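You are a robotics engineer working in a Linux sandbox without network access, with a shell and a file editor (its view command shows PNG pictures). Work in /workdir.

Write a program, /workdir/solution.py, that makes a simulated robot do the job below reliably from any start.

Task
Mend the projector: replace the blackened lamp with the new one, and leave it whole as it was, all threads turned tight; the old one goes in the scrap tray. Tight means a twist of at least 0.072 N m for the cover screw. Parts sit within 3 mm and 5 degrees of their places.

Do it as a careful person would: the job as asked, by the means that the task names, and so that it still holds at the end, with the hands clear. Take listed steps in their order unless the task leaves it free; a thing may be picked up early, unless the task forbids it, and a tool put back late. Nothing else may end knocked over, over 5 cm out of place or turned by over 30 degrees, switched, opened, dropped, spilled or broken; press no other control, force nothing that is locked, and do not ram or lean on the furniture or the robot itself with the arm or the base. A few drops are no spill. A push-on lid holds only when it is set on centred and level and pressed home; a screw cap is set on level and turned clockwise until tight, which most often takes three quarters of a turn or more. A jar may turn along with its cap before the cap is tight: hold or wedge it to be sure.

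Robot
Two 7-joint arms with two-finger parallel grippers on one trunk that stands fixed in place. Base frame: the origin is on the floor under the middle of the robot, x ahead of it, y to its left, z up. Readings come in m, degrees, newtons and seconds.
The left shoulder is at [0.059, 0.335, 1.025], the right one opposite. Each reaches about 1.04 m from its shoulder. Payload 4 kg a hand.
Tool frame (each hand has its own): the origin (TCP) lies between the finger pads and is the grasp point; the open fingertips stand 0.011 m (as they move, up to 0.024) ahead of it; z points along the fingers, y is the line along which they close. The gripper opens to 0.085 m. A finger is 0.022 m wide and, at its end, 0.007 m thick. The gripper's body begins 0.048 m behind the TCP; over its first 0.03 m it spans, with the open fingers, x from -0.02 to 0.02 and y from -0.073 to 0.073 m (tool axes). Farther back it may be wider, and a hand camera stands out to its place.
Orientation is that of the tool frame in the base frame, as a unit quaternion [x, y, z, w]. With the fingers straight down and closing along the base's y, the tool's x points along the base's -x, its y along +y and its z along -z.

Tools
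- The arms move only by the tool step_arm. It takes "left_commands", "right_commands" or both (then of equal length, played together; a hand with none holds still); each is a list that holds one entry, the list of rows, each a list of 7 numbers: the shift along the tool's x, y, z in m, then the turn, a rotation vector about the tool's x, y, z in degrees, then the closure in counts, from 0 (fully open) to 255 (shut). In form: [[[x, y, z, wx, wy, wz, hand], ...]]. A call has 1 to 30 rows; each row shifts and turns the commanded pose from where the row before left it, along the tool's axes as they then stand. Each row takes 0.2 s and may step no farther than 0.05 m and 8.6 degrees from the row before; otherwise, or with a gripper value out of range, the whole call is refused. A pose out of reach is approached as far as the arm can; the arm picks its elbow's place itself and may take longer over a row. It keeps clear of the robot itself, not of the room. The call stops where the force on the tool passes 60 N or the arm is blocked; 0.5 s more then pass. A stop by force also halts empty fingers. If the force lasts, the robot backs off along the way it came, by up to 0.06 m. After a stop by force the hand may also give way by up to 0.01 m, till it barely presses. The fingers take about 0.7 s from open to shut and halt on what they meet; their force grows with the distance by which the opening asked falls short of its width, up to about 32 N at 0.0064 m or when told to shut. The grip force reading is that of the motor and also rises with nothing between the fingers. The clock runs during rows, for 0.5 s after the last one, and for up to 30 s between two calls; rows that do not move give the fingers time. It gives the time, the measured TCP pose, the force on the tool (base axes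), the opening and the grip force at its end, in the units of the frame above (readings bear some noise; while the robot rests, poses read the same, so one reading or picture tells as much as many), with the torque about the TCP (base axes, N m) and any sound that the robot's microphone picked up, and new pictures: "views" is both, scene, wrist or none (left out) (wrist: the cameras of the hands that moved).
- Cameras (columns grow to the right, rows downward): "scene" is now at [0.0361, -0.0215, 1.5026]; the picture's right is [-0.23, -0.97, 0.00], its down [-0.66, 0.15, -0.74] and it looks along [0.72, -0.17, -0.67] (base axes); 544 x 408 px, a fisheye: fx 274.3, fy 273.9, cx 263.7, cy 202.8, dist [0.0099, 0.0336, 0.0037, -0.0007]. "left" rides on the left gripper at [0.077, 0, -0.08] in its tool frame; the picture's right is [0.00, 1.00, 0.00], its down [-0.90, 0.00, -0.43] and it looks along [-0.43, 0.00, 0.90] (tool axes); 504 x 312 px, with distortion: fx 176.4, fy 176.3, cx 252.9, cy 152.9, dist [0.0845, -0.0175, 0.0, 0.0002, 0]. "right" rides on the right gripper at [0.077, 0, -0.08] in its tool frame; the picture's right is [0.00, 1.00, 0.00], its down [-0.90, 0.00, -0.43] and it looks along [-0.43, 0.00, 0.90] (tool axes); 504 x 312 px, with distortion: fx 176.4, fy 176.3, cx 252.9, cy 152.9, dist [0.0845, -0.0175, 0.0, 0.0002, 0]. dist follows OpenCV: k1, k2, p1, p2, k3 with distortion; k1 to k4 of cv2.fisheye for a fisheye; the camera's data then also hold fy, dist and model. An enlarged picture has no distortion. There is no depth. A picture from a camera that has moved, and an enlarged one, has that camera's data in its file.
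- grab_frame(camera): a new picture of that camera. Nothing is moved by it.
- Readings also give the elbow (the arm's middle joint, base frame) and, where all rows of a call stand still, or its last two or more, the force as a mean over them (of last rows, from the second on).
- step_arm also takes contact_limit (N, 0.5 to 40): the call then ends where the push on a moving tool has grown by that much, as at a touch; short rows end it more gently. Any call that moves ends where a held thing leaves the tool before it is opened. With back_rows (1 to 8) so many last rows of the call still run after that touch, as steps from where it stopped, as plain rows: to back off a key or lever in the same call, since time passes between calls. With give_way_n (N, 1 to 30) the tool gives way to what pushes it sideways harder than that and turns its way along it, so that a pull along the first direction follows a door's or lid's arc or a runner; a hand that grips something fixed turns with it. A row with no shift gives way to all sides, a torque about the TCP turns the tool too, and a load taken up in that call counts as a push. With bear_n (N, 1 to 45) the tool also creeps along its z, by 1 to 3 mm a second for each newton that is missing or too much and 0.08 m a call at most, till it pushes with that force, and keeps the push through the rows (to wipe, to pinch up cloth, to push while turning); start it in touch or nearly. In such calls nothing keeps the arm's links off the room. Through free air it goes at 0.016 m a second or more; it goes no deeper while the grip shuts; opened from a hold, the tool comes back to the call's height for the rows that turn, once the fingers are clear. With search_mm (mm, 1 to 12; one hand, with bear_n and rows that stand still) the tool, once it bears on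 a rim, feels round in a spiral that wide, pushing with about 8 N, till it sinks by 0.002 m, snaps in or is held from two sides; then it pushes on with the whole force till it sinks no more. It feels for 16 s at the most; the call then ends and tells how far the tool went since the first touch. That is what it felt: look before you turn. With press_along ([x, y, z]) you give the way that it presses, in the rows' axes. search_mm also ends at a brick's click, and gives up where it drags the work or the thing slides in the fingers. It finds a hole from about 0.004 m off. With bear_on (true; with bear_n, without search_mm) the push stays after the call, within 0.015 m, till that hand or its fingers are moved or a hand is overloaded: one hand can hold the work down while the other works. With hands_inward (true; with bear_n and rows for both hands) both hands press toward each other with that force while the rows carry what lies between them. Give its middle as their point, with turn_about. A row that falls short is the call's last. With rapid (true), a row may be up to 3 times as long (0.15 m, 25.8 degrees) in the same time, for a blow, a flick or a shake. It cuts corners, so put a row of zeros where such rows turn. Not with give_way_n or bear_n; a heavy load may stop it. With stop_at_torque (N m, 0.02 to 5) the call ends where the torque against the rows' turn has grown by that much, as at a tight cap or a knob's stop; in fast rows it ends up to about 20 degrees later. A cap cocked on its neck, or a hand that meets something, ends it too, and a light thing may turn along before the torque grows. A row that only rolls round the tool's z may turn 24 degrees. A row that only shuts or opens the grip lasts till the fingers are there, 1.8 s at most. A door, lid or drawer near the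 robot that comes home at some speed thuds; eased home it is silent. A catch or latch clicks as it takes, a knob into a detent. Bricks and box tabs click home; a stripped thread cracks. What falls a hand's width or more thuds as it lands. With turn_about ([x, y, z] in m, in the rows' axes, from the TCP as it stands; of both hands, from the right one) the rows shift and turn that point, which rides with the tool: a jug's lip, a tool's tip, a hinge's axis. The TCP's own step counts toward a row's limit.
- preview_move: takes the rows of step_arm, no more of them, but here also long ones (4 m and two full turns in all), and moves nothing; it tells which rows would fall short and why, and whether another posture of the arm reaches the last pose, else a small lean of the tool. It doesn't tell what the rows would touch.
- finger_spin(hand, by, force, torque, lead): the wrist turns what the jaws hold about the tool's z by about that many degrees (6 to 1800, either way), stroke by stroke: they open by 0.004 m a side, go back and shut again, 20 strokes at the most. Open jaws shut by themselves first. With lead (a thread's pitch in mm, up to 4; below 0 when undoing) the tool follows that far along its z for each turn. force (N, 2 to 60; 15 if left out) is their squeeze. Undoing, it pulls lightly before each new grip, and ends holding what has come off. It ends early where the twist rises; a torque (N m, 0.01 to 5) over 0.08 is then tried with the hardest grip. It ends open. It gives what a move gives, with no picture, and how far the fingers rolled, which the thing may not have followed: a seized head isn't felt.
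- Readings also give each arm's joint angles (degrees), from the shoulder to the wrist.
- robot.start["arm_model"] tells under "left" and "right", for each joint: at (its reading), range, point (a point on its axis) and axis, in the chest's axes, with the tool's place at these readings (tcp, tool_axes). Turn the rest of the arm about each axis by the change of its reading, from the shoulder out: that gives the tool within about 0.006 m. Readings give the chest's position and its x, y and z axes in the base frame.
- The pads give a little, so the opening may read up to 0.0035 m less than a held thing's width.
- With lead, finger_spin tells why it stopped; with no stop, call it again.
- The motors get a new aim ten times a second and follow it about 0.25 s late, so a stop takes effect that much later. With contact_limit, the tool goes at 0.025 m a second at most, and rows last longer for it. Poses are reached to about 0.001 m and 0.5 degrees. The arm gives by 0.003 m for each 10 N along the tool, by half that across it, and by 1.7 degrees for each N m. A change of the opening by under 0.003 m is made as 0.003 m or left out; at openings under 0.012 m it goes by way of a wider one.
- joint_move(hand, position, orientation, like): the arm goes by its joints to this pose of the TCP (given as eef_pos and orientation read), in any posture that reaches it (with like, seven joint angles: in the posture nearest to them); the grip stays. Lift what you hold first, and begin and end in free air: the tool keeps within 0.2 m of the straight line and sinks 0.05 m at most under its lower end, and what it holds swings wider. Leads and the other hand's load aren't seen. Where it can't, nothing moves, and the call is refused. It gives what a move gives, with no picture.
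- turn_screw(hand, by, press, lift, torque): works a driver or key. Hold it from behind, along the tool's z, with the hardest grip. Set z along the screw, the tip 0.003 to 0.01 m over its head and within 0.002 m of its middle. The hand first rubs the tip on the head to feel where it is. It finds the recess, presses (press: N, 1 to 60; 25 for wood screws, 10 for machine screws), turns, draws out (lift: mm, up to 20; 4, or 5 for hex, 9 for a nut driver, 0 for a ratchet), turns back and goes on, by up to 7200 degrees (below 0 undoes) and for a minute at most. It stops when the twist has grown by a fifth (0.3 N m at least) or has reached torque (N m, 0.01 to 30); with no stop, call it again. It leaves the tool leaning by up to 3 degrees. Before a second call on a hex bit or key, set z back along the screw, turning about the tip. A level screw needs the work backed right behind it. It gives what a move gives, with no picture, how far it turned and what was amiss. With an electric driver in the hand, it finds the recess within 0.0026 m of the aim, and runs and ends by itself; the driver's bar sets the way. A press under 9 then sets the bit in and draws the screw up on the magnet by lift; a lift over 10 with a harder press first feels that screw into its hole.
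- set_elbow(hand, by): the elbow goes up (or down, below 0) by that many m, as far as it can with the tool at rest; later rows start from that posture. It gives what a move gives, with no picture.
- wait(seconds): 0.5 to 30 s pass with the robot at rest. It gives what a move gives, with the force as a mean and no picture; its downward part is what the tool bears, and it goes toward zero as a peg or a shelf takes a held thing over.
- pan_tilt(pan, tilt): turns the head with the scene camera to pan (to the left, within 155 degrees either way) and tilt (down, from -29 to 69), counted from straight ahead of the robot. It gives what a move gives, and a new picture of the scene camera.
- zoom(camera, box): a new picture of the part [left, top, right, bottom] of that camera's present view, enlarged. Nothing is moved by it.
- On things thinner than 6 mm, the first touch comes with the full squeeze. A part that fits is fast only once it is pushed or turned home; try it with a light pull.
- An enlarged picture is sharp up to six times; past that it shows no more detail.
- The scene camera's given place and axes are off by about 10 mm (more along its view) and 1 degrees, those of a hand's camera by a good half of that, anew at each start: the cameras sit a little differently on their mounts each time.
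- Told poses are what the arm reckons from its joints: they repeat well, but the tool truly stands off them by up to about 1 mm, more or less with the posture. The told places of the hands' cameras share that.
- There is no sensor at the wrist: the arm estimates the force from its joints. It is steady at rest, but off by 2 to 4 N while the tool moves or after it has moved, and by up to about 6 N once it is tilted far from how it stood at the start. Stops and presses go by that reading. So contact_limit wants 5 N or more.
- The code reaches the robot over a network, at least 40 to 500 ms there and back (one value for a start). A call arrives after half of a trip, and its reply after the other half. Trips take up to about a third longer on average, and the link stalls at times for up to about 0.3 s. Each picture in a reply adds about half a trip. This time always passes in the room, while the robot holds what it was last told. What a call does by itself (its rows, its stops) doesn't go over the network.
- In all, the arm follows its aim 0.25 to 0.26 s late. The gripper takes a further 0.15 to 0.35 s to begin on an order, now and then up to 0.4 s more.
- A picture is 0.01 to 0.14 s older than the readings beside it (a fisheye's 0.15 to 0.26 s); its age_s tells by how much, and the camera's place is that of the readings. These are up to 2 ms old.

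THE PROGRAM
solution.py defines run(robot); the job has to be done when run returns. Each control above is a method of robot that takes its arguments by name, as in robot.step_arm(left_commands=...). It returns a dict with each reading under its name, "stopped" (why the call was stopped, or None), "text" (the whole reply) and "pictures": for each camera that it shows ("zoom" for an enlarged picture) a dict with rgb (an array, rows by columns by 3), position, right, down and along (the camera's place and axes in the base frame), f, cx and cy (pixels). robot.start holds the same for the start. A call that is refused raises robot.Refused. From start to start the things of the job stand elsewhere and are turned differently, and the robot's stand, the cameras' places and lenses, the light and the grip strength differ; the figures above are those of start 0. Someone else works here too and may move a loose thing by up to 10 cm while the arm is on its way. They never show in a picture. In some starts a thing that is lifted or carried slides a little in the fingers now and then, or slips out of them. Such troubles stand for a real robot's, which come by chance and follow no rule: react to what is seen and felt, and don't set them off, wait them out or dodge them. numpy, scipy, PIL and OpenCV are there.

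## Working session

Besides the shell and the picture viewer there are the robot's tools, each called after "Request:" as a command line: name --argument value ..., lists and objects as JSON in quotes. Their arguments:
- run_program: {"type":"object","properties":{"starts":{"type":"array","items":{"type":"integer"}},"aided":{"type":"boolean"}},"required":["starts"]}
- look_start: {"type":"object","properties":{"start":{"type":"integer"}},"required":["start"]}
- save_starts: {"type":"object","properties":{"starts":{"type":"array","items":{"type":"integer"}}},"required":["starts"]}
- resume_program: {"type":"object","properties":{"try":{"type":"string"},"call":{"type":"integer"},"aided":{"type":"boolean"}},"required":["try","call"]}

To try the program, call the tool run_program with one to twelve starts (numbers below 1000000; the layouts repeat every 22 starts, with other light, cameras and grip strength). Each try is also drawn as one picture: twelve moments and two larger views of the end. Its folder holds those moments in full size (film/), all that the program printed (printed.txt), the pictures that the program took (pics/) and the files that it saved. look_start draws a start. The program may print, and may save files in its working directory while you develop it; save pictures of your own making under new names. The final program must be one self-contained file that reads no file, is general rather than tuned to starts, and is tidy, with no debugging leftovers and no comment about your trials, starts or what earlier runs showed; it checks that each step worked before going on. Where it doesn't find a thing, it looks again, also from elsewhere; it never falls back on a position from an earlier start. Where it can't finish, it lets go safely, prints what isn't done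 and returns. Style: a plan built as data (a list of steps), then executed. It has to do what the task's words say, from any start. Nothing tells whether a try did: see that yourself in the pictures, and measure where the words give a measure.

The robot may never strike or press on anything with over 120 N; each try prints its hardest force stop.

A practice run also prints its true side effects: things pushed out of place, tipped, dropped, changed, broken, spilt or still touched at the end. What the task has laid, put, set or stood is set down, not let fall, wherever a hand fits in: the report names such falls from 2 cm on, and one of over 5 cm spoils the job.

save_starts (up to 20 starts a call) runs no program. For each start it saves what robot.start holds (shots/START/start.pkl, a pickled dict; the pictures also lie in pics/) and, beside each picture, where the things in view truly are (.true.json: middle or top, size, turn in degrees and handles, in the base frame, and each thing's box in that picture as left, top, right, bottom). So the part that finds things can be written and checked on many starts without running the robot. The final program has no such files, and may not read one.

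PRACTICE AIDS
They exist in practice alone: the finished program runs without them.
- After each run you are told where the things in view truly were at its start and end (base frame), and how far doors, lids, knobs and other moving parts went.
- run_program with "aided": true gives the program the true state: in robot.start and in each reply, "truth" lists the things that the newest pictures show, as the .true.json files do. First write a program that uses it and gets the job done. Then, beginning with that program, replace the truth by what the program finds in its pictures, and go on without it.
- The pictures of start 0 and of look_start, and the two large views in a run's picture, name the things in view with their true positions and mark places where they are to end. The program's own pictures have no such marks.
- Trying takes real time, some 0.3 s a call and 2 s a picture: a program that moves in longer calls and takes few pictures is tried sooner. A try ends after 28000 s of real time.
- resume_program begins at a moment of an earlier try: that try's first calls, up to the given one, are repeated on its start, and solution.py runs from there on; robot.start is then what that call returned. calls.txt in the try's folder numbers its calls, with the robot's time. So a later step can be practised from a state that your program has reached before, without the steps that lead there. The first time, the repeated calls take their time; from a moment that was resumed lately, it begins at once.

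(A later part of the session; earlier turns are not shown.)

```bash
cd /workdir; cat src/30_arm.py
```

```text
# --------------------------------------------------------------------------------------------------- the robot

UPPER_ARM, FOREARM, WRIST_TO_TCP, LONGEST_REACH = 0.4207, 0.3144, 0.3095, 0.727
EASY_JOINTS = (-22, 19, -17, 84, 6, 78, 149)
CAMERA_MOUNT = frame((0.077, 0, -0.08)) @ turn(-25.5 * Y) @ turn(90 * Z)
FULL_OPENING, OPENING_PER_COUNT = 0.0853, 0.0003345
PAD_DEPTH, FINGER_HALF = 0.012, 0.011  # from the middle of a pad to its tip, and to its side
HOVER = 0.085  # a grip begins and ends this far over its place
HAND = [block((-20, 20), (-73, 73), (-110, -48)), block((-48, 48), (-48, 48), (-310, -78)),
        block((48, 96), (-16, 16), (-110, -72)), block((48, 72), (-50, 50), (-200, -145))]

Posture = namedtuple("Posture", "reach lean swerve bend twist")


def fingertips_ahead(opening):
    """How far the fingertips stand ahead of the TCP: they swing forward as they close."""
    return np.sqrt(0.05715 ** 2 - (opening / 2 - 0.0062) ** 2) - 0.0331


@lru_cache
def fingers(opening):
    inner, tip = opening / 2 / MM, fingertips_ahead(opening) / MM
    return [shape for side in (-1, 1) for shape in (
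        block((-11, 11), (side * inner, side * (inner + 8)), (tip - 21, tip)),
        block((-11, 11), (side * inner, side * (inner + 14)), (tip - 39, tip - 21)),
        block((-15, 15), (side * inner, side * (inner + 28)), (-48, tip - 39)))]


def roll_between(start, goal):
    swung = turn(swing_between(start[:3, 2], goal[:3, 2])) @ start
    return turn_of(inverse(swung) @ goal)[2]


def line(start, goal, step, full_turns=0):
    """Poses along the straight way to the goal; the hand rolls the shortest way, and so many full turns more."""
    swing, roll = swing_between(start[:3, 2], goal[:3, 2]), roll_between(start, goal) + 360 * full_turns
    way = goal[:3, 3] - start[:3, 3]
    count = 1 + int(max(np.linalg.norm(way) / step, np.hypot(np.linalg.norm(swing), roll) / 8))
    return [shifted(turned_about(start, start[:3, 3], share * swing), share * way) @ turn(share * roll * Z)
            for share in np.arange(1, count + 1) / count]


def arc(start, point, angle, step):
    """Poses along a turn about the vertical through a point."""
    count = 1 + int(abs(angle) / step)
    return [turned_about(start, point, angle * share * Z) for share in np.arange(1, count + 1) / count]


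class Head:
    """The camera that overlooks the table."""

    def __init__(self, robot):
        self.robot, self.lens, self.mount = robot, robot.start["pictures"]["scene"], np.eye(4)

    def face(self, point):
        way = point - self.lens["position"]
        reply = self.robot.pan_tilt(pan=float(bearing(way)), tilt=float(min(angle_between(way, Z) - 90, 69)))
        self.lens = reply["pictures"]["scene"]

    def look(self, point, radius):
        """An enlarged picture of what lies within radius of the point."""
        way = (point - self.lens["position"]) @ told_axes(self.lens)
        pixel = [self.lens["cx"], self.lens["cy"]] + self.lens["f"] * np.radians(angle_between(way, Z)) * unit(way[:2])
        half = np.clip(self.lens["f"] * np.arctan(radius / np.linalg.norm(way)), 45, 200)
        pixel = np.clip(pixel, half, np.array(self.lens["rgb"].shape[1::-1]) - half)
        box = [round(edge) for edge in (*(pixel - half), *(pixel + half))]
        picture = self.robot.zoom(camera="scene", box=box)["pictures"]["zoom"]
        return View(picture, frame(picture["position"], told_axes(picture)), self.mount)

    def overview(self, centre):
        self.face(centre)
        across = unit(np.cross(Z, centre - self.lens["position"]))
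        return [self.look(centre + shift * across, 0.35) for shift in (0, 0.33, -0.33)] + [self.look(centre, 0.9)]

    def calibrate(self, shapes, pose):
        """Find how the camera really sits, from where it sees a thing whose pose is known."""
        middle, slack = apply(pose, middle_of(shapes)), freedom((10, 10, 10), (1, 1, 1))
        self.face(middle)
        view = self.look(middle, 0.2)
        match = slide(view, shapes, pose, 0.06, 2, view.axes[:, 2])
        match = fit([view], shapes, match.pose, slack, (12, 8, 6, 4, 3, 2), view.eye)
        if match.score > 0.5:
            self.mount = inverse(view.hand) @ pose @ inverse(match.pose) @ view.camera


class Chain:
    """An arm's joints."""

    def __init__(self, start, name):
        model = start["arm_model"][name]
        self.chest = frame(start["chest position"], np.transpose(start["chest axes"]))
        self.tool = frame(model["tcp"], Rotation.from_matrix(np.transpose(model["tool_axes"])).as_matrix())
        self.at, self.points, self.axes = (np.array(model[key]) for key in ("at", "point", "axis"))

    def pose(self, joints):
        pose = self.chest
        for angle, point, axis in zip(joints - self.at, self.points, unit(self.axes)):
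            pose = pose @ frame(point) @ turn(angle * axis) @ frame(-point)
        return pose @ self.tool


class Arm:
    def __init__(self, robot, name, side):
        self.robot, self.name, self.side = robot, name, side
        self.chain = Chain(robot.start, name)
        self.shoulder = np.array([0.059, 0.335 * side, 1.025])
        self.lens, self.mount = robot.start["pictures"][name], CAMERA_MOUNT
        self.closure = 0
        self.held = self.hold = self.grip = None  # the part in the fingers, its hold, and its pose in the tool frame
        self.stuck = False
        self.read(robot.start)

    def read(self, reply):
        axes = Rotation.from_quat(reply[self.name + "_orientation"]).as_matrix()
        self.pose = frame(reply[self.name + "_eef_pos"], axes)
        self.opening, self.squeeze = reply[self.name + "_gripper_width"], reply[self.name + "_grip_force"]
        self.lift = reply[self.name + "_contact_force"][2]
        self.joints = np.array(reply[self.name + "_joint angles"])
        self.twist = -self.side * self.joints[6]
        if self.held and self.opening < max(self.hold.width - 0.008, 0.003):
            raise Trouble(f"the {self.give_up().name} slipped out of the fingers")

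    def give_up(self):
        part, self.held = self.held, None
        part.lost_at = apply(self.pose @ self.grip, part.middle)
        return part

    # What it can reach.

    def bearing_to(self, point):
        return bearing(point - self.shoulder)

    def posture(self, pose):
        """With the elbow up: the wrist's distance from the shoulder, the upper arm's lean and the wrist's angles."""
        span = pose[:3, 3] - WRIST_TO_TCP * pose[:3, 2] - self.shoulder
        reach = np.linalg.norm(span)
        along = (FOREARM ** 2 - UPPER_ARM ** 2 + reach ** 2) / (2 * reach)
        up = unit(Z - span * span[2] / reach ** 2)
        forearm = along * span / reach - np.sqrt(max(FOREARM ** 2 - along ** 2, 0)) * up
        hinge = np.cross(forearm, pose[:3, 2])
        return Posture(reach, angle_between(span, Z) - angle_between(span, span - forearm),
                       angle_between(hinge, np.cross(Z, span)), angle_between(forearm, pose[:3, 2]),
                       np.degrees(np.arctan2(hinge @ pose[:3, 0], -hinge @ pose[:3, 1])))

    def strain(self, pose):
        """How near the pose is to the arm's limits: 0 is at ease, and infinity is beyond them."""
        reach, lean, swerve, bend, twist = self.posture(pose)
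        shares = [(reach - 0.67) / (LONGEST_REACH - 0.67), (0.4 - reach) / 0.1, (22 - lean) / 14, (bend - 100) / 12,
                  (40 - bend) / 25, (swerve - 75) / 35, (abs(twist) - 110) / 50]
        return np.inf if max(shares) > 1 else float(np.sum(np.maximum(shares, 0) ** 2))

    def is_tangled(self):
        """Whether the arm got stuck, or its shoulder or wrist has bent over to the other side."""
        return self.stuck or min(self.joints[1], self.joints[5]) < 0

    def joint_move(self, pose, like):
        """Go to the pose by the joints, and tell whether the robot found a way."""
        try:
            self.read(self.robot.joint_move(hand=self.name, position=pose[:3, 3].tolist(), like=like.tolist(),
                                            orientation=Rotation.from_matrix(pose[:3, :3]).as_quat().tolist()))
        except self.robot.Refused:
            return False
        return True

    def turn_joints(self, joints):
        """Rise, then turn all joints together to these angles: at one go, or else in short stages."""
        joints, goal = np.array(joints), self.chain.pose(joints)
        if self.pose[2, 3] < goal[2, 3] - 0.02:
            self.play(self.rows(line(self.pose, self.drawn_in(at_least(self.pose, goal[2, 3])), 0.02)))
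        if not self.joint_move(goal, joints):
            for stages_left in range(8, 0, -1):
                like = self.joints + (joints - self.joints) / stages_left
                pose = at_least(self.chain.pose(like), goal[2, 3])
                if not self.joint_move(pose, like):
                    self.play(self.rows(line(self.pose, pose, 0.01)) + self.still())
        self.stuck = abs(self.joints - joints).max() > 25
        if self.stuck:
            raise Trouble(f"the {self.name} arm cannot change its posture")

    def raise_elbow(self):
        """Over many moves the elbow wanders off to the side, and the joints come near their ends."""
        if abs(self.joints[2]) > 40:
            self.read(self.robot.set_elbow(hand=self.name, by=0.3))

    def drawn_in(self, pose):
        """The pose, brought towards the shoulder as far as is needed to reach it."""
        inward = unit((self.shoulder - pose[:3, 3]) * [1, 1, 0])
        for _ in range(100):
            if self.posture(pose).reach < LONGEST_REACH:
                break
            pose = shifted(pose, 3 * MM * inward)
        return pose

    # Moving.

    def rows(self, poses):
        rows, last = [], self.pose
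        for pose in poses:
            change = inverse(last) @ pose
            shift, spin = change[:3, 3].round(4), turn_of(change).round(1)
            rows.append([*shift.tolist(), *spin.tolist(), self.closure])
            last = last @ frame(shift) @ turn(spin)
        return rows

    def still(self):
        return [[0] * 6 + [self.closure]]

    def play(self, rows, **options):
        """Run the rows, and tell whether the arm was stopped on the way."""
        for first in range(0, len(rows), 30):
            reply = self.robot.step_arm(**{self.name + "_commands": [rows[first:first + 30]]}, **options)
            self.read(reply)
            if reply["stopped"]:
                return True
        return False

    def is_at(self, goal, within, degrees):
        return is_near(self.pose, goal, within, degrees)

    def move(self, goal, full_turns=0):
        self.play(self.rows(line(self.pose, goal, 0.035, full_turns)) + self.still())
        if not self.is_at(goal, 0.006, 2):
            self.play(self.rows(line(self.pose, goal, 0.02)) + self.still())
        if not self.is_at(goal, 0.02, 6):
            self.stuck = True
            raise Trouble(f"the {self.name} arm did not get where it should")

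    def settle(self, goal):
        """Take out what is left of the error at the end of a move."""
        for _ in range(4):
            if self.is_at(goal, 0.4 * MM, 0.3):
                return
            self.play(self.rows(line(self.pose, goal, 0.01)) + self.still(), contact_limit=12)

    def roll_to(self, pose, way):
        """Roll the hand that way about its own axis, till it is turned like the pose."""
        angle = way * ((way * roll_between(self.pose, pose) + 10) % 360 - 10)
        count = 1 + int(abs(angle) / 23)
        self.play([[0, 0, 0, 0, 0, round(angle / count, 2), self.closure]] * count)

    def feel_to(self, goal, step=0.005, limit=10):
        """Go slowly towards the goal, and tell whether something was touched."""
        return self.play(self.rows(line(self.pose, goal, step)), contact_limit=limit)

    def touch_down(self, depth, limit=6):
        return self.feel_to(shifted(self.pose, -depth * Z), MM, limit)

    def pressing(self, force):
        """The options for a call that presses down with so much more than the force that is read now."""
        return {"bear_n": float(max(self.lift + force, 1)), "press_along": (-Z @ self.pose[:3, :3]).tolist()}

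    def way_across(self, goal, height):
        """Where a passage at that height to the goal begins and ends, and the wrist's full turns on the way."""
        start, end = (self.drawn_in(at_least(pose, height)) for pose in (self.pose, goal))
        return start, end, round((self.twist - self.posture(end).twist - roll_between(self.pose, goal)) / 360)

    def travel(self, goal, height):
        """Go up to the height, across and down, turning the wrist the way round that its stops allow."""
        start, end, full_turns = self.way_across(goal, height)
        if full_turns or not self.is_at(goal, 0.03, 20):
            if self.pose[2, 3] < height - 0.01:
                self.move(start)
            self.move(end, self.way_across(goal, height)[2])
        if not self.is_at(goal, 0.003, 1):
            self.move(goal)

    def open_to(self, opening):
        closure = int(np.clip((FULL_OPENING - opening) / OPENING_PER_COUNT, 0, 255))
        if closure != self.closure:
            self.closure = closure
            self.play(self.still())

    def release(self, hold):
        """Open the fingers a little, and draw them off upwards before they spread."""
        start = self.pose
        self.open_to(hold.width + 0.016)
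        self.feel_to(shifted(start, 0.04 * Z))
        self.move(self.drawn_in(shifted(start, HOVER * Z)))
        self.open_to(FULL_OPENING)

    # Seeing.

    def picture(self, left=0, top=0, width=504):
        box = [round(left), round(top), round(left + width), min(round(top + width * 312 / 504), 312)]
        picture = self.robot.zoom(camera=self.name, box=box)["pictures"]["zoom"]
        view = View(picture, frame(self.pose[:3, 3], told_axes(picture) @ CAMERA_MOUNT[:3, :3].T), self.mount)
        view.in_the_way = [(fingers(round(self.opening, 3)), view.hand)]
        return view

    def overview(self):
        return [self.picture(left, top, 300) for top, left in product((0, 126), (0, 204))] + [self.picture()]

    def look(self, point, radius):
        """An enlarged picture of what lies within radius of the point."""
        x, y, depth = apply(inverse(self.pose @ self.mount), point)
        depth = max(depth, 0.02)
        offset, (k1, k2) = complex(x, y) / depth, self.lens["dist"][:2]
        square = min(abs(offset), 1.5) ** 2
        offset *= 1 + k1 * square + k2 * square ** 2
        pixel = complex(self.lens["cx"], self.lens["cy"]) + self.lens["f"] * offset
        height = np.clip(2.2 * self.lens["f"] * radius / depth, 52, 312)
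        width = height * 504 / 312
        return self.picture(np.clip(pixel.real - width / 2, 0, 504 - width),
                            np.clip(pixel.imag - height / 2, 0, 312 - height), width)

    def calibrate(self):
        """Find how the camera really sits on the hand, from where it sees the open fingers.  Tells if that worked."""
        self.open_to(FULL_OPENING)
        whole, *close = self.picture(), self.picture(20, 150, 252), self.picture(232, 150, 252)
        for view in [whole, *close]:
            view.in_the_way = []
        hand, along, slack = whole.hand, whole.axes[:, 2], freedom((4, 4, 4), (0.5, 0.5, 0.5))
        match = best(slide(whole, FINGER_RIMS, shifted(hand, depth * along), 0.014, 2, along)
                     for depth in np.linspace(-0.016, 0.016, 9))
        match = fit([whole], FINGER_RIMS, match.pose, slack, (8, 5, 3), whole.eye)
        match = fit(close, FINGER_RIMS + FINGER_SEAMS, match.pose, slack, pivot=whole.eye)
        if match.score > 0.7:
            self.mount = inverse(match.pose) @ whole.camera
        return match.score > 0.7

    def check_grip(self):
        """Measure how the part sits in the fingers: it may have slid down, or swung unless it hangs straight."""
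        def search(swings):
            guesses = [shifted(turned_about(pose, pads, swing * hinge), MM * (across * np.cross(hinge, Z) - drop * Z))
                       for swing, across, drop in product(swings, (-3, 0, 3), range(-12, 28, 3))]
            rough = sorted(guesses, key=lambda guess: -score(view, part.shapes, guess))
            matches = [fit([view], part.shapes, guess, slack, (10, 6, 4, 3, 2, 1.5)) for guess in [pose] + rough[:4]]
            return max(matches, key=lambda m: m.score - 8 * distance(apply(m.pose @ inverse(pose), pads), pads))

        part = self.held
        view = self.look(apply(self.pose @ self.grip, part.middle), part.radius + 0.01)
        pose, hinge = view.hand @ self.grip, view.hand[:3, 1]
        pads = apply(view.hand, (fingertips_ahead(self.opening) - PAD_DEPTH) * Z)
        may_swing = not part.is_round(part.origin)
        slack = freedom((2, 1, 2), (0.3, 3 * may_swing, 2), view.hand[:3, :3])
        match = search(range(-32, 33, 4) if may_swing else [0])
        if may_swing and match.score < 0.7:
            match = best([match, search([*range(-92, -35, 4), *range(36, 93, 4)])])
        if match.score > 0.5:
            self.grip = inverse(view.hand) @ match.pose

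    def bringing(self, point):
        """The hand, shifted so that the origin of the held part is at the point."""
        return shifted(self.pose, point - apply(self.pose, self.grip[:3, 3]))

    def height_over(self, place):
        return apply(self.pose @ self.grip - place, self.held.middle)[2]

    def holds_over(self, place, height):
        """Whether the held part is more than that over the place, and has not just slid down in the fingers."""
        if self.height_over(place) > height:
            self.check_grip()
        return self.height_over(place) > height
```

```bash
cd /workdir; cat src/40_bench.py
```

```text
# ---------------------------------------------------------------------------------------------------- the bench

ROOMY = 0.02
WORK_AREA = 0.48  # round the projector; farther out there may be a wall
ROBOT_AREA = 0.4  # round the trunk
SCATTER = [0 * X, 0.15 * Y, -0.15 * Y, -0.15 * X, 0.15 * X, 0.3 * Y, -0.3 * Y]  # from where a screw was dropped
# Where the left hand overlooks the table, mirrored for the right one: heading, tilt, roll, x, y and height.
LOOKOUTS = [(10, 17, 0, 0.53, 0.2, 0.32), (-25, 25, 180, 0.585, 0.09, 0.35), (5, 25, 180, 0.637, 0.385, 0.35)]

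Option = namedtuple("Option", "cost arm pose hold", defaults=[None] * 3)


class HeldFast(Trouble):
    """A part does not come away under a light pull."""


def cheapest(options, trouble):
    option = min(options, key=lambda option: option.cost, default=Option(np.inf))
    if option.cost == np.inf:
        raise Trouble(trouble)
    return option


def clearance(boxes, obstacles):
    """The least gap between two sets of boxes, up to ROOMY."""
    low, high = boxes.min(axis=1)[:, None], boxes.max(axis=1)[:, None]
    apart = np.maximum(low - obstacles.max(axis=1), obstacles.min(axis=1) - high).max(axis=2)
    return min([ROOMY] + [gap_between(boxes[i], obstacles[k]) for i, k in np.argwhere(apart < ROOMY)])


class Bench:
    """Keeps track of where the things are, looks for them and carries them about."""

    def __init__(self, robot):
        self.head, self.arms = Head(robot), [Arm(robot, "left", 1), Arm(robot, "right", -1)]
        self.at_work = None
        self.table = 0.75  # a usual height, till the projector has been seen
        self.bad_spots = []  # where a part was to be set down, but no table was felt
        self.false_screws = []  # where a fallen screw seemed to lie, but the fingers found none
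        lamp_stances = [resting(0.004, [0]), resting(0.014, range(0, 360, 20), 90)]
        self.projector = Part("projector", PROJECTOR, [resting(DECK_HEIGHT, ALL_ROUND)])
        self.leaflet = Part("leaflet", LEAFLET, [resting(0.137, ALL_ROUND, -60)])
        self.tray = Part("scrap tray", TRAY, [resting(0, HALF_ROUND)])
        self.driver = Part("screwdriver", DRIVER, [resting(0.0155, ALL_ROUND, 83.5)], BY_HANDLE, BY_HANDLE_ANYHOW)
        self.new_lamp = Part("new lamp", [*LAMP_ENDS, lathe(BULB, LIGHT)], lamp_stances, BY_BULB, BY_BASE)
        self.old_lamp = Part("blackened lamp", [*LAMP_ENDS, lathe(BULB, DARK)], lamp_stances, BY_BULB, BY_BASE)
        self.shield = Part("heat shield", SHIELD, [resting(0.004, [0]), resting(0.022, range(0, 360, 20), 90)],
                           BY_SLEEVE)
        self.cover = Part("cover", COVER, [resting(0.009, HALF_ROUND)], BY_SIDES)
        self.pegs = Part("pair of pegs", PEGS, [resting(0.02, ALL_ROUND)])
        self.fitted = [self.old_lamp, self.shield, self.cover]
        self.parts = [self.projector, self.leaflet, self.tray, self.driver, self.new_lamp, self.pegs, *self.fitted]
        self.screws = [Screw(Socket(self.projector, MM * np.array([*post, 0]) + COVER_TOP * Z, THREAD_LENGTH),
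                             Socket(self.pegs, MM * np.array([*spot, 0]), 0)) for post, spot in zip(POSTS, PEG_SPOTS)]

    # Going about.

    def rest(self, arm):
        if arm.is_tangled():
            arm.turn_joints(EASY_JOINTS)
        arm.travel(arm.chain.pose(EASY_JOINTS), self.table + 0.25)

    def make_way(self):
        if self.at_work:
            self.rest(self.at_work)
        self.at_work = None

    def go(self, arm, pose):
        """One arm works at a time: the other one first goes out of its way."""
        if self.at_work is not arm or arm.is_tangled():
            self.make_way()
        self.at_work = arm
        arm.travel(pose, self.carrying_height(arm, pose) if arm.held else self.table + 0.25)
        arm.raise_elbow()

    def carrying_height(self, arm, goal):
        """What is carried may slip, so it is lifted no higher than it takes to pass well over the other things."""
        boxes = np.vstack([[shape.box for shape in HAND + fingers(arm.hold.width)], arm.held.boxes(arm.grip)])
        obstacles = self.obstacles() + 0.01 * Z
        for height in self.table + np.arange(0.14, 0.29, 0.02):
            start, end, full_turns = arm.way_across(goal, height)
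            if all(clearance(apply(pose, boxes), obstacles) >= ROOMY for pose in line(start, end, 0.03, full_turns)):
                break
        return height

    def recover(self):
        """After a mishap: open an empty hand and lift it straight up, clear of everything."""
        for arm in self.arms:
            if not arm.held:
                arm.open_to(min(arm.opening + 0.012, FULL_OPENING))
            if arm.pose[2, 3] < self.table + 0.24:
                arm.feel_to(shifted(arm.pose, 0.03 * Z), limit=20)
                arm.move(arm.drawn_in(shifted(arm.pose, (self.table + 0.25 - arm.pose[2, 3]) * Z)))
            if not arm.held:
                arm.open_to(FULL_OPENING)

    def holder(self, part):
        return next((arm for arm in self.arms if arm.held is part), None)

    def usable_arms(self):
        return [arm for arm in self.arms if arm.held] or self.arms

    def known(self, *but):
        return [part for part in self.parts if part.pose is not None and part not in but]

    def obstacles(self, *but):
        """Boxes round the things.  A hand comes from above, so the room under an overhang is no use to it."""
        boxes = np.reshape([box for part in self.known(*but) for box in part.boxes(part.pose)], (-1, 8, 3))
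        boxes[np.ptp(boxes[:, ::2, 2], axis=1) < 0.1 * MM, ::2, 2] = self.table - 0.01
        return boxes

    def middle_of_work(self):
        return np.array([0.68, 0, self.table] if self.projector.pose is None
                        else [*self.projector.centre[:2], self.table])

    def effort(self, arm, pose, opening, obstacles, least_gap=0.003, rise=HOVER):
        """What it costs to bring the hand down to the pose: infinity where that is out of reach or too tight."""
        strain = arm.strain(pose) + arm.strain(shifted(pose, rise * Z))
        if strain == np.inf:
            return np.inf
        boxes = apply(pose, [shape.box for shape in HAND + fingers(opening)])
        astray = (abs(boxes[..., 1]) > 0.5) & (level_distance(boxes, self.middle_of_work()) > WORK_AREA + 0.14)
        if boxes[..., 2].min() < self.table or astray.any() or (arm.side * boxes[..., 1]).min() < -0.26:
            return np.inf
        gap = min(clearance(boxes, obstacles), boxes[:len(HAND), :, 2].min() - self.table - 0.008)
        return strain + 3 * (1 - gap / ROOMY) if gap > least_gap else np.inf

    def grip_effort(self, arm, pose, hold, obstacles):
        return self.effort(arm, shifted(pose, hold.touch * Z), hold.opening, obstacles, hold.least_gap)

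    # Finding things.

    def note(self, part, pose):
        if part is self.cover and pose[:3, 0] @ self.projector.pose[:3, 0] < 0:
            pose = pose @ turn(180 * Z)  # it looks the same from both ends
        part.pose = pose
        if part is self.projector:
            self.table = pose[2, 3] - DECK_HEIGHT
            for inner in self.fitted:
                inner.pose = pose
        for screw in self.screws:
            if screw.socket and screw.socket.thing is part:
                screw.pose = pose @ screw.socket.places[0]

    def note_table(self, height):
        """Take the table's height from a touch, which is surer than a match."""
        for thing in (self.pegs, self.projector):
            thing.give = 0
            self.note(thing, shifted(thing.pose, (height + (thing.stances[0].pose - thing.pose)[2, 3]) * Z))

    def marks(self, part, close):
        """The shapes by which the part is known, from close by or from afar."""
        if part is self.pegs:
            holes = [hole for screw, hole in zip(self.screws, PEG_HOLES) if screw.socket is not screw.peg]
            return PEG_TOPS + holes + (BOARD_CORNER if close else PEGS + BOARD)
        if part is not self.projector:
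            return part.shapes
        return (DECK if close else PROJECTOR) + (COVER if self.cover in self.fitted else [])

    def what_hides(self, part):
        but = [part, self.tray, *([self.cover] if part is self.projector and self.cover in self.fitted else [])]
        return [(other.shapes, other.pose) for other in self.known(*but)]

    def with_what_hides(self, view, part):
        """Tell the view what is in its way.  A screw is only believed where nothing else might look like one."""
        if part in self.screws:
            for other in self.known(self.projector, self.leaflet, self.tray, self.pegs, *self.fitted):
                view.overlook(other.shapes, other.pose, 0.002)
            for screw in self.screws:
                for socket in (screw.hole, screw.peg):
                    view.overlook(SCREW[:1] if socket is screw.socket else MOUTH, socket.mouth, 0.0015)
            for pose in self.false_screws:
                view.overlook(SCREW, pose, 0)
        else:
            view.in_the_way += self.what_hides(part)
            view.in_the_way += [(arm.held.shapes, arm.pose @ arm.grip) for arm in self.arms if arm.held]
        return view

    def viewpoint(self, part, pose, point, away, slants):
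        """The easiest hand pose for a clear look at a point of the part, from that far and at one of the slants."""
        obstacles, hiding, options = self.obstacles(), self.what_hides(part), []
        away = max(away, 0.21) if self.holder(self.driver) else away
        for arm, heading, slant in product(self.usable_arms(), ALL_ROUND, slants):
            eye, hand = point - away * pointing(heading, slant)[:3, 2], pointing(heading, slant + 10, 180)
            hand = shifted(hand, eye - apply(hand, arm.mount[:3, 3]))
            cost = self.effort(arm, hand, FULL_OPENING, obstacles, 0.01, 0) + slants.index(slant)
            if cost < np.inf and not (arm.held and clearance(arm.held.boxes(hand @ arm.grip), obstacles) < 0.01):
                cost += 2 * distance(arm.pose[:3, 3], eye) + abs(arm.posture(hand).twist - arm.twist) / 180
                options.append(Option(cost + 6 * (1 - part.share_in_sight(pose, eye, hiding)), arm, hand))
        return cheapest(options, f"no hand can look at the {part.name}")

    def floor_under(self, point):
        """The point, lowered onto the top of whatever is under it."""
        things = [(part.shapes, part.pose) for part in self.known(self.leaflet, self.tray)] + [(BOARD, self.pegs.pose)]
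        tops = [pose[2, 3] + shape.box[-1, 2] for shapes, pose in things if is_upright(pose) for shape in shapes
                if all(abs(apply(inverse(pose), point) - shape.box.mean(axis=0))[:2] < np.ptp(shape.box, 0)[:2] / 2)]
        return np.array([*point[:2], max([self.table] + tops)])

    def appearances(self, part, pose):
        """Pairs of shapes and poses: the ways in which the part may look, if it is about where that pose has it."""
        middle = apply(pose, part.middle)
        if part in self.screws:
            spot = self.floor_under(middle)
            looks = [(SCREW_SIDE, part.ON_ITS_SIDE), (SCREW_UNDERSIDE, part.ON_ITS_HEAD), (SCREW_TOP, part.ON_ITS_TIP)]
            if any(level_distance(socket.mouth[:3, 3], spot) < 0.006 for socket in (part.hole, part.peg)):
                looks[-1] = SCREW_TOP, part.LEANING_IN_A_HOLE
            return [(shapes, part.places([spot], stance, stance.turns)) for shapes, stance in looks]
        poses = [turned_about(pose, middle, angle * Z) for angle in ([0] if part.is_round(pose) else [0, -7, 7])]
        poses += [] if is_upright(part.stances[-1].pose) else part.poses_at([*middle[:2], self.table])
        return [(self.marks(part, True), poses)]

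    def examine(self, arm, part, guess, roughly=False):
        """Match the part in an enlarged picture of where it is thought to be."""
        middle, radius = apply(guess, part.middle), part.radius
        doubt = min(0.045, 2 * radius) if roughly else min(0.02, radius)
        if part is self.projector:
            middle, radius = apply(guess, 0.04 * Z), 0.06
        view = self.with_what_hides(arm.look(middle, radius + 0.6 * doubt), part)
        return best(locate(view, shapes, poses, doubt, part.slack) for shapes, poses in self.appearances(part, guess))

    def believe(self, part, match):
        """Note the match if it is good enough, and tell whether it is."""
        if match.score > part.least_match:
            self.note(part, match.pose)
            part.clarity = match.score
        return match.score > part.least_match

    def verify(self, part, guesses):
        """Take a hand's camera close to each of the guesses, till one of them proves to be the part."""
        found = []
        for guess in guesses:
            if best(found).score > SURE_MATCH:
                break
            try:
                _, arm, pose, _ = self.viewpoint(part, guess, apply(guess, part.middle), *part.outlook)
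            except Trouble:
                continue
            self.go(arm, pose)
            found.append(self.examine(arm, part, self.examine(arm, part, guess, roughly=True).pose))
        return self.believe(part, best(found))

    def lookouts(self, arm):
        return [shifted(pointing(heading * arm.side, tilt, roll), (x, y * arm.side, self.table + height))
                for heading, tilt, roll, x, y, height in LOOKOUTS]

    def overviews(self):
        """Sets of pictures of the table: first from the head, then from the hands, the nearest lookout first."""
        self.make_way()
        yield self.head.overview(self.middle_of_work())
        stops = [(arm, pose) for arm in self.usable_arms() for pose in self.lookouts(arm)]
        for arm, pose in sorted(stops, key=lambda stop: distance(stop[1][:3, 3], self.middle_of_work())):
            self.go(arm, pose)
            yield arm.overview()

    def sight(self, part, views):
        radius = WORK_AREA + (0.3 if self.projector.pose is None else 0)
        views = [self.with_what_hides(view, part) for view in views]
        found = sightings(views, part, self.marks(part, False), self.middle_of_work(), radius)
        return [match for match in found if level_distance(match.pose[:3, 3], 0) > ROBOT_AREA]

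    def floor_along(self, view, pixel):
        """Where the line of sight through the pixel comes down, or None if that is hidden or far off."""
        ray = view.ray(pixel)
        for height in self.table + np.arange(0.15, 0, -0.004) if ray[2] < -0.4 else ():
            point = view.eye + ray * (height - view.eye[2]) / ray[2]
            floor = self.floor_under(point)
            if height < floor[2] + 0.006:
                return floor if in_sight(view.eye, floor[None], view.in_the_way)[0] else None
        return None

    def specks_near(self, screw):
        """From afar a screw is a mere speck.  Gives lists of its likely poses, looking ever farther round."""
        tried = []
        for shift in SCATTER:
            spot, found = self.floor_under(screw.lost_at + shift), []
            try:
                _, arm, pose, _ = self.viewpoint(screw, frame(spot), spot, 0.24, (15, 0, 30))
            except Trouble:
                continue
            self.go(arm, pose)
            for view in arm.overview()[:-1]:
                for merit, pixel in specks(self.with_what_hides(view, screw), round(BY_HEAD.width * view.scale(spot))):
                    point = self.floor_along(view, pixel)
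                    if merit and point is not None:
                        found.append((merit - 0.5 * level_distance(point, spot), point))
            fresh = len(tried)
            for _, point in sorted(found, key=lambda pair: -pair[0]):
                if len(tried) < fresh + 8 and all(level_distance(point, other) > 0.01 for other in tried):
                    tried.append(point)
            yield screw.places(tried[fresh:], screw.ON_ITS_SIDE, [0])

    def search(self, part):
        rounds = self.specks_near(part) if part in self.screws else (
            [match.pose for match in self.sight(part, views)[:3] if match.score > FAIR_MATCH]
            for views in self.overviews())
        if not any(self.verify(part, guesses) for guesses in rounds):
            raise Trouble(f"found no {part.name}")

    def find(self, part):
        """A part that has got lost may have dropped back to where it came from, into its seat, or on the table."""
        if part.pose is None and not self.holder(part):
            likely = []
            if part.lost_at is not None:
                likely = [pose for pose in (part.origin, self.projector.pose)
                          if level_distance(apply(pose, part.middle), part.lost_at) < 0.03]
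                likely += part.places([[*part.lost_at[:2], self.table]], part.stances[0], [yaw_of(part.origin)])
            if not self.verify(part, likely):
                self.search(part)

    def confirm(self, arm, part):
        """Make sure of where the part is: someone may have moved it."""
        if not (self.believe(part, self.examine(arm, part, part.pose)) or self.verify(part, [part.pose])):
            self.search(part)

    def approach(self, thing, plan, lookout):
        """Go and look at the thing from the lookout for the planned option; plan anew if it is elsewhere."""
        for _ in range(4):
            option, expected = plan(), thing.pose
            self.go(option.arm, lookout(option))
            self.confirm(option.arm, thing)
            if is_near(expected, thing.pose, 0.012, 10):
                self.go(option.arm, lookout(option))
                return option._replace(pose=thing.pose @ inverse(expected) @ option.pose)
        raise Trouble(f"the {thing.name} is not where it was seen")

    def free_places(self, part, stance, yaws):
        """Poses of the part near the projector where the table or the board is bare all under it, best first."""
        def has_room(place):
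            cells = (np.vstack(part.boxes(place)) + apply(place, part.middle) - 2 * spots[0, 0]) / (2 * cell)
            return pick_up_pixels(room, cells[:, 0] + 1j * cells[:, 1]).min() > part.radius / 2

        cell, centre, found = 0.005, self.middle_of_work(), []
        spots = spots_round(centre, WORK_AREA + 0.07, cell)
        self.make_way()
        self.head.face(centre)
        view = self.head.look(centre, WORK_AREA + 0.1)
        away = {thing: level_distance(spots, thing.centre) - thing.radius for thing in self.known(self.leaflet)}
        room = cell * np.max([bare_room(view, spots, (away[thing] > 0) & (away[thing] < 0.05))
                              for thing in (self.projector, self.tray, self.driver) if thing in away], axis=0)
        apart = np.min([gaps for thing, gaps in away.items() if thing is not part]
                       + [level_distance(spots, bad) - 0.03 for bad in self.bad_spots], axis=0)
        out = level_distance(spots, centre)
        merit = np.minimum(room, 0.08) + 0.5 * np.minimum(apart, 0.14) - 0.1 * out
        for arm in self.usable_arms():
            left = (out < WORK_AREA) & (np.minimum(room, apart) > 0.04)
            left &= abs(level_distance(spots, arm.shoulder) - 0.56) < 0.14
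            for _ in range(8):
                if left.any():
                    found.append((merit[left].max(), spots[left][merit[left].argmax()]))
                    left &= level_distance(spots, found[-1][1]) > 0.04
        found.sort(key=lambda pair: -pair[0])
        return list(filter(has_room, part.places([spot for _, spot in found], stance, yaws)))

    # Carrying things.  A place is a pose of the part, relative to an anchor, or in the base frame without one.

    def choose_place(self, arm, part, hold, grip, anchor, places):
        base = np.eye(4) if anchor is None else anchor.pose
        obstacles = self.obstacles(part, self.tray, *(self.fitted if anchor is self.projector else []))
        options = [Option(self.grip_effort(arm, base @ place @ inverse(grip), hold, obstacles) + rank / len(places),
                          arm, base @ place) for rank, place in enumerate(places)]
        return min(options, key=lambda option: option.cost, default=Option(np.inf))

    def choose_grasp(self, part, pose, anchor, places, arms=None):
        """The easiest way to take the part from the pose to one of the places.  Other holds are a last resort."""
        obstacles = self.obstacles(part)
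        options = [Option(10 * rank + cost + self.grip_effort(arm, hand, hold, obstacles), arm, hand, hold)
                   for rank, hold in enumerate(part.holds[:1] if is_upright(pose) else part.holds)
                   for cost, hand in part.grasps(pose, hold) for arm in arms or self.arms]
        chosen, tried = Option(np.inf), 0
        for cost, arm, hand, hold in sorted(options, key=lambda option: option.cost):
            if cost >= chosen.cost or tried > 20:
                break
            cost += self.choose_place(arm, part, hold, part.grip_in(hand, pose), anchor, places).cost
            tried += cost < np.inf
            if cost < chosen.cost:
                chosen = Option(cost, arm, hand, hold)
        return chosen

    def can_carry(self, part, anchor, places):
        arm = self.holder(part)
        if arm:
            return self.choose_place(arm, part, arm.hold, arm.grip, anchor, places).cost < np.inf
        return self.choose_grasp(part, part.pose, anchor, places).cost < np.inf

    def seize(self, part, anchor, places, arms=None):
        """Close the fingers on the part, with a grip that suits one of the places.  Returns the arm and the hold."""
        def plan():
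            return cheapest([self.choose_grasp(part, part.pose, anchor, places or [part.pose], arms)],
                            f"no hand can take the {part.name} to its place")

        self.find(part)
        _, arm, grasp, hold = self.approach(self.projector if part in self.fitted else part, plan,
                                            lambda option: shifted(option.pose, HOVER * Z))
        arm.open_to(hold.opening)
        arm.move(shifted(grasp, 0.05 * Z))
        if arm.feel_to(shifted(grasp, 0.004 * Z)) and not arm.is_at(grasp, 0.008, 2):
            raise Trouble(f"something is in the way of the fingers at the {part.name}")
        for higher in (0, 0.002, 0.004):  # the fingers may close on the holder that the part lies in
            arm.open_to(hold.opening)
            arm.settle(shifted(grasp, higher * Z))
            arm.open_to(0)
            if arm.opening < hold.width + 0.004:
                break
        if not -0.005 < arm.opening - hold.width < 0.004:
            raise Trouble(f"the fingers did not get the {part.name}")
        return arm, hold

    def take(self, part, anchor, places, arms=None):
        """Pick the part up, unless it is in a hand already, and return the arm."""
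        if self.holder(part):
            return self.holder(part)
        arm, hold = self.seize(part, anchor, places, arms)
        grasp, fitted = arm.pose, self.fitted
        arm.held, arm.hold, arm.grip = part, hold, part.grip_in(grasp, part.pose)
        part.home, part.origin, part.pose = part.pose if part.home is None else part.home, part.pose, None
        self.fitted = [inner for inner in fitted if inner is not part]
        if arm.feel_to(shifted(grasp, 0.025 * Z), 0.003, 14 if part is self.cover else 30):
            arm.held, part.pose, self.fitted = None, part.origin, fitted
            arm.feel_to(grasp)
            raise HeldFast(f"the {part.name} is still held fast")
        arm.move(shifted(grasp, HOVER * Z))
        return arm

    def put(self, arm, anchor, places):
        """Set the held part down on the best of the places, let go and look whether it is there."""
        part = arm.held

        def plan():
            return cheapest([self.choose_place(arm, part, arm.hold, arm.grip, anchor, places)],
                            f"no place for the {part.name}")

        def hand_at(place, lift):
            return shifted(place @ inverse(arm.grip), lift * Z)

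        def beside(option):
            hand = hand_at(option.pose, HOVER + part.radius - 0.02)
            return arm.drawn_in(shifted(hand, -1.2 * part.radius * unit(hand[:3, 0] * [1, 1, 0])))

        arm.check_grip()
        if anchor is None:
            place = plan().pose
            self.go(arm, hand_at(place, HOVER))
        else:
            place = self.approach(anchor, plan, beside).pose
        arm.move(hand_at(place, HOVER))
        arm.check_grip()
        arm.move(hand_at(place, HOVER))
        touched = arm.feel_to(hand_at(place, 0.022))
        if not touched:
            arm.settle(hand_at(place, 0.018))
        pressing = arm.pressing(10)
        touched = touched or arm.touch_down(0.033)
        if anchor is self.projector:
            self.push_home(arm, place, pressing)
        elif not touched or arm.holds_over(place, 0.012):
            self.bad_spots.append(place[:3, 3])
            raise Trouble(f"the {part.name} does not rest on the table")
        self.let_go(arm)
        if anchor is self.projector:
            self.check_seat(arm, part)
        else:
            self.confirm(arm, part)

    def let_go(self, arm):
        part = arm.give_up()
        part.pose = arm.pose @ arm.grip
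        if is_upright(part.pose):
            part.pose = turned_about(part.pose, part.pose[:3, 3], swing_between(part.pose[:3, 2], Z))
        arm.release(arm.hold)

    def push_home(self, arm, seat, pressing):
        """Press the held part down; if it then stands on the rim, feel it into its seat."""
        arm.play(arm.still() * 4, **pressing)
        if arm.holds_over(seat, 0.003) and arm.height_over(seat) < 0.018:
            arm.play(arm.still() * 3, search_mm=4, **pressing)
        if arm.holds_over(seat, 0.003):
            raise Trouble(f"the {arm.held.name} does not go into its seat")

    def check_seat(self, arm, part):
        """Look whether the part stands in its seat, and not higher up."""
        others = self.fitted
        self.fitted = others + [part]
        self.confirm(arm, self.projector)
        view = self.with_what_hides(arm.look(part.centre, part.radius + 0.012), part)
        match = best(fit([view], part.shapes, shifted(part.pose, lift * Z), freedom((0.5, 0.5, 1), (0, 0, 0)))
                     for lift in (0, 0.006, 0.013))
        if match.score < FAIR_MATCH or match.pose[2, 3] - part.pose[2, 3] > 0.004:
            self.fitted, part.pose = others, None if match.score < FAIR_MATCH else match.pose
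            raise Trouble(f"the {part.name} is not in its seat")

    def carry(self, part, anchor, places):
        self.put(self.take(part, anchor, places), anchor, places)
```

```bash
cd /workdir; sed -n 1,300p src/50_job.py
```

```text
# ---------------------------------------------------------------------------------------------------- the job

LOOSEN, TIGHTEN = 1, -1  # the way a screw turns, seen from above
# The driver is set on a little short of a screw's slots, and turned into them and on.  A part of that turn is enough
# to free a tight screw, and to take a snug one well past the twist asked for.
LEAD, FULL_TURN, ENOUGH_TURN = 15, 45, 24
IN_THE_RECESS = 0.0027  # the driver's tip is then less than this over the cover
STROKE, RISE_PER_STROKE = 270, 0.000525  # with the fingers
UPRIGHT_REACH, LONGEST_SLIDE = 0.665, 0.15  # from a shoulder to a screw; of the projector on the table
# Where a screw or the driver's tip is tried, in millimetres from where its hole was seen, till it goes in.
TRIALS = [(0, 0, 0)] + [(1.8 * np.cos(at), 1.8 * np.sin(at), 0) for at in np.radians([0, 180, 60, 240, 120, 300])]
# The driver can only be picked up from the side.  With its tip on a bare spot of the board it is then swivelled in
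# the fingers, till it points nearly along them and its bit still shows to the camera.
RESTING_SLANT, WORKING_SLANT, WORKING_SLANTS = 70, -4, (-12.5, -2)
SWIVEL_LEAN = 12  # leaning so, the driver swivels under the downward push alone, and its tip does not skid
STEEPEST_TILT = 73  # of the hand meanwhile: beyond that, its camera would meet the board
SWIVEL_SPOTS = MM * np.array([(x, -135, -12) for x in (-175, -125, -75, -25)])


def slant_of(grip):
    """How far the held driver points away from the fingers' direction, towards the hand's camera."""
    return np.degrees(np.arctan2(-grip[0, 2], -grip[2, 2]))


def swivelled(grip, by):
    return turned_about(grip, (fingertips_ahead(BY_HANDLE.width) - PAD_DEPTH) * Z, by * Y)


def standing(grip, point, heading):
    """The pose of a hand whose driver stands upright on the point, with the camera towards the heading."""
    hand = pointing(heading, 0, 180)
    hand = turn(swing_between(hand[:3, :3] @ grip[:3, 2], Z)) @ hand
    return shifted(hand, point - apply(hand, grip[:3, 3]))


def short_of(hand):
    """Where the hand has a clear look at a screw's place, before it goes there."""
    return shifted(hand, 0.03 * (Z - unit(hand[:3, 0] * [1, 1, 0])))


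class Job(Bench):
    def __init__(self, robot):
        super().__init__(robot)
        self.slid = np.zeros(3)  # how far the projector has been slid

    def hole_of(self, screw):
        return screw.hole.mouth[:3, 3]

    def nearest_arm(self, point):
        return min(self.arms, key=lambda arm: level_distance(point, arm.shoulder))

    # The steps of the plan.

    def get_ready(self):
        self.withdraw()
        for arm in self.arms:
            elsewhere = self.lookouts(arm)
            while not arm.calibrate():
                if not elsewhere:
                    raise Trouble(f"the {arm.name} camera does not show its fingers clearly")
                self.go(arm, elsewhere.pop(0))

    def survey(self):
        self.mind_the_leaflet()
        self.search(self.projector)
        self.make_way()
        self.head.calibrate(self.marks(self.projector, False), self.projector.pose)
        self.mind_the_leaflet()
        for part in (self.tray, self.driver, self.new_lamp, self.pegs):
            self.search(part)

    def bring_projector_near(self):
        """A screw can only be turned from straight above: slide the projector if one is too far out for that."""
        def reach(pull):
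            return max(level_distance(self.hole_of(screw) + pull, shoulder) for screw in self.screws)

        def option(pull):
            room = min(clearance(self.projector.boxes(shifted(self.projector.pose, share * pull)), obstacles)
                       for share in (0.5, 1))
            return Option(np.linalg.norm(pull) - room if room > 0.004 else np.inf, pose=pull)

        shoulder = self.nearest_arm(self.pegs.centre).shoulder  # of the arm that gets at the driver
        if reach(0) > UPRIGHT_REACH + 0.012:
            obstacles = np.vstack([self.obstacles(self.projector, *self.fitted), [apply(self.pegs.pose, BOARD[0].box)]])
            pulls = [pull for pull in spots_round(0, LONGEST_SLIDE, 0.01).reshape(-1, 3) if reach(pull) < UPRIGHT_REACH]
            self.slide_projector(cheapest(map(option, pulls), "no room to slide the projector").pose)

    def slide_projector_back(self):
        if np.linalg.norm(self.slid) > 0.035:
            self.slide_projector(-self.slid)

    def stand_ready(self, name):
        """See to it that the part stands upright, where a hand can take it to its seat."""
        part = getattr(self, name)
        for _ in range(4):
            self.find(part)
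            upright = is_upright(part.origin if self.holder(part) else part.pose)
            if upright and self.can_carry(part, self.projector, self.seats(part)):
                return
            self.move_to_free_spot(part)
        raise Trouble(f"the {part.name} cannot be stood up within reach")

    def drive_screws(self, way):
        """Turn both screws with the driver, till their slots are seen to have gone round far enough."""
        for screw in [screw for screw in self.screws if not self.is_driven(screw, way)]:
            for _ in range(4):
                self.drive(self.ready_driver(), screw, way)
                if self.is_driven(screw, way):
                    break
            else:
                raise Trouble("the driver does not turn the screw")

    def undo_screw(self, number):
        height = 0
        for _ in range(4):
            strokes = max(round((THREAD_LENGTH - height) / RISE_PER_STROKE), 1) + 1
            height, kept_hold = self.spin(self.screws[number], LOOSEN, [STROKE] * strokes)
            if (kept_hold and height > 0.85 * THREAD_LENGTH) or height < -THREAD_LENGTH:
                return
        raise Trouble("the screw does not come up")

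    def park_screw(self, number):
        screw = self.screws[number]
        try:
            self.move_screw(screw, screw.peg)
        except HeldFast:
            self.recover()
            self.spin(screw, LOOSEN, [STROKE] * 4)
            raise

    def set_aside(self, name):
        part = getattr(self, name)
        self.find(part)
        if self.holder(part) or level_distance(part.centre, self.projector.pose[:3, 3]) < 0.05:
            yaws = yaw_of(self.projector.pose) + np.array([0, 30, -30, 60, -60])
            self.carry(part, None, self.free_places(part, part.stances[0], yaws))

    def scrap_old_lamp(self):
        lamp, spots = self.old_lamp, [0 * X, 0.025 * X, -0.025 * X]
        self.find(lamp)
        if not self.is_in_tray(lamp):
            standing = is_upright(lamp.origin if self.holder(lamp) else lamp.pose)
            self.carry(lamp, self.tray, lamp.places(spots, lamp.stances[0 if standing else 1], ALL_ROUND))
        if not self.is_in_tray(lamp):
            raise Trouble("the blackened lamp is not in the tray")

    def fit_part(self, name):
        part = getattr(self, name)
        if part not in self.fitted:
            self.stand_ready(name)
            self.carry(part, self.projector, self.seats(part))

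    def run_screw_in(self, number):
        """Put the screw in its hole and spin it in, till it is down and the fingers slip on it."""
        screw = self.screws[number]
        self.move_screw(screw, screw.hole)
        for strokes in (7, 3, 3, 3):
            height = self.spin(screw, TIGHTEN, [STROKE] * strokes)[0]
            self.check_socket(self.look_into(screw.hole), screw)
            if height < 0.0008:
                before = self.slots_of(screw)
                kept_hold = self.spin(screw, TIGHTEN, [225])[1]
                if kept_hold and abs(wrapped(self.slots_of(screw) - before, 90)) < 12:
                    return
        raise Trouble("the screw does not go down")

    def withdraw(self):
        for arm in self.arms:
            self.rest(arm)
        self.at_work = None

    def put_away(self):
        self.put_driver_back()
        for arm in self.arms:
            if arm.held in self.screws:
                self.move_screw(arm.held, arm.held.peg)
            elif arm.held:
                self.move_to_free_spot(arm.held)

    def empty_hands(self):
        """The last resort: lower what is held to where it came from, or else straight down, and let go."""
        for arm in self.arms:
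            if arm.held and arm.touch_down(arm.pose[2, 3] - self.table):
                self.let_go(arm)

    # The loose parts.

    def mind_the_leaflet(self):
        """Note where the leaflet stands, if there is one: it is in the way, and it has pictures of the parts."""
        self.leaflet.pose = None
        match = best(self.sight(self.leaflet, next(self.overviews())))
        if match.score > SURE_MATCH:
            self.leaflet.pose = match.pose

    def slide_projector(self, by):
        """Hold it by its screwed-on cover, and move it along the table."""
        arm, hold = self.seize(self.cover, None, [], [self.nearest_arm(self.cover.centre - self.slid)])
        start = arm.pose
        arm.feel_to(shifted(start, by), 0.004, 25)
        moved = (arm.pose - start)[:3, 3] * [1, 1, 0]
        self.slid += moved
        self.note(self.projector, shifted(self.projector.pose, moved))
        arm.release(hold)
        self.confirm(arm, self.projector)
        if distance(moved, by) > 0.01:
            raise Trouble("the projector does not slide")

    def seats(self, part):
        return [turn(yaw * Z) for yaw in ([0] if part is self.cover else ALL_ROUND)]

    def is_in_tray(self, part):
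        return part.pose is not None and all(abs(apply(inverse(self.tray.pose), part.centre)) < (0.06, 0.04, 0.04))

    def move_to_free_spot(self, part):
        """Stand the part on a free spot; if no grip allows that, lay it there so that the next grip will."""
        def upright(place):
            return part.places([[*apply(place, part.middle)[:2], self.table]], part.stances[0], EVERY_WAY)

        places = self.free_places(part, part.stances[0], EVERY_WAY)
        if self.can_carry(part, None, places):
            self.carry(part, None, places)
        else:
            self.carry(part, None, self.halfway_places(part, part.stances[-1], upright))

    def halfway_places(self, part, stance, goals, let_go_in=None):
        """Free places to lay the part, from which a new grip can take it on; goals gives the poses to go on to.
        It may be let go in another stance, from which it topples into the first."""
        change = inverse(stance.pose) @ (let_go_in or stance).pose
        onward = [(self.choose_grasp(part, place, None, goals(place)).cost, place @ change)
                  for place in self.free_places(part, stance, EVERY_WAY)]
        for most in (2, 4, 8, 16):
            places = [place for cost, place in onward if cost < most]
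            if self.can_carry(part, None, places):
                break
        return places

    # The screwdriver.

    def take_driver(self):
        """Pick it up with the arm that works the screws; first move it, or the new lamp, if that grip has no room."""
        def is_handy(pose):
            return self.choose_grasp(driver, pose, None, [pose], [arm]).hold is BY_HANDLE

        driver, arm = self.driver, self.nearest_arm(self.pegs.centre)
        if arm.held is not driver or arm.hold is not BY_HANDLE:
            self.find(driver)
            if not self.holder(driver):
                self.find(self.new_lamp)
                handle = apply(driver.pose, BY_HANDLE.height * Z)
                if self.holder(self.new_lamp) or level_distance(self.new_lamp.centre, handle) < 0.08:
                    self.move_to_free_spot(self.new_lamp)
            if self.holder(driver) or not is_handy(driver.pose):
                self.carry(driver, None, list(filter(is_handy, self.free_places(driver, driver.stances[0], EVERY_WAY))))
            self.take(driver, None, [], [arm])
        if arm.hold is not BY_HANDLE:
            raise Trouble("the screwdriver lies awkwardly")
        return arm

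    def ready_driver(self):
        """Get the driver into a hand, pointing along its fingers, and return the arm."""
        arm = self.take_driver()
        for _ in range(4):
            arm.check_grip()
            if WORKING_SLANTS[0] < slant_of(arm.grip) < WORKING_SLANTS[1]:
                return arm
            self.swivel_driver(arm, WORKING_SLANT)
        raise Trouble("the screwdriver does not swivel in the fingers")

    def swivel_driver(self, arm, slant):
        """Press the driver's tip on the board, and swing the hand about the handle till it has that slant."""
        def hands(spot, heading, veer, count):
            for share in np.linspace(0, 1, count):
                grip = swivelled(arm.grip, share * by)
                hand = standing(grip, spot, heading + share * veer)
                lean = min(-np.sign(by) * SWIVEL_LEAN, STEEPEST_TILT - slant_of(grip))
                yield turned_about(hand, spot, -lean * hand[:3, 1])

        def option(way):
            efforts = (self.effort(arm, hand, arm.hold.width, obstacles, rise=0.02) for hand in hands(*way, 3))
            return Option(sum(efforts) + abs(way[2]) / 40, arm, way)

        by, obstacles = slant - slant_of(arm.grip), self.obstacles()
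        ways = product(apply(self.pegs.pose, SWIVEL_SPOTS), ALL_ROUND, (0, 40, -40, 80, -80))
        way = cheapest(map(option, ways), "no room to swivel the screwdriver").pose
        course = list(hands(*way, 5 * int(abs(by) / 15) + 6))
        self.go(arm, shifted(course[0], 0.02 * Z))
        force = arm.lift + 0.6 * arm.squeeze
        if not arm.touch_down(0.045):
            raise Trouble("the screwdriver's tip does not meet the board")
        arm.play(arm.still() * 4, **arm.pressing(force - arm.lift))
        for first in range(0, len(course) - 1, 5):
            sunk = (arm.pose - course[first])[2, 3] * Z
            arm.play(arm.rows(shifted(hand, sunk) for hand in course[first + 1:first + 6]),
                     **arm.pressing(force - arm.lift))
        arm.grip = swivelled(arm.grip, by)
        arm.move(shifted(arm.pose, 0.03 * Z))

    def driver_is_back(self):
```

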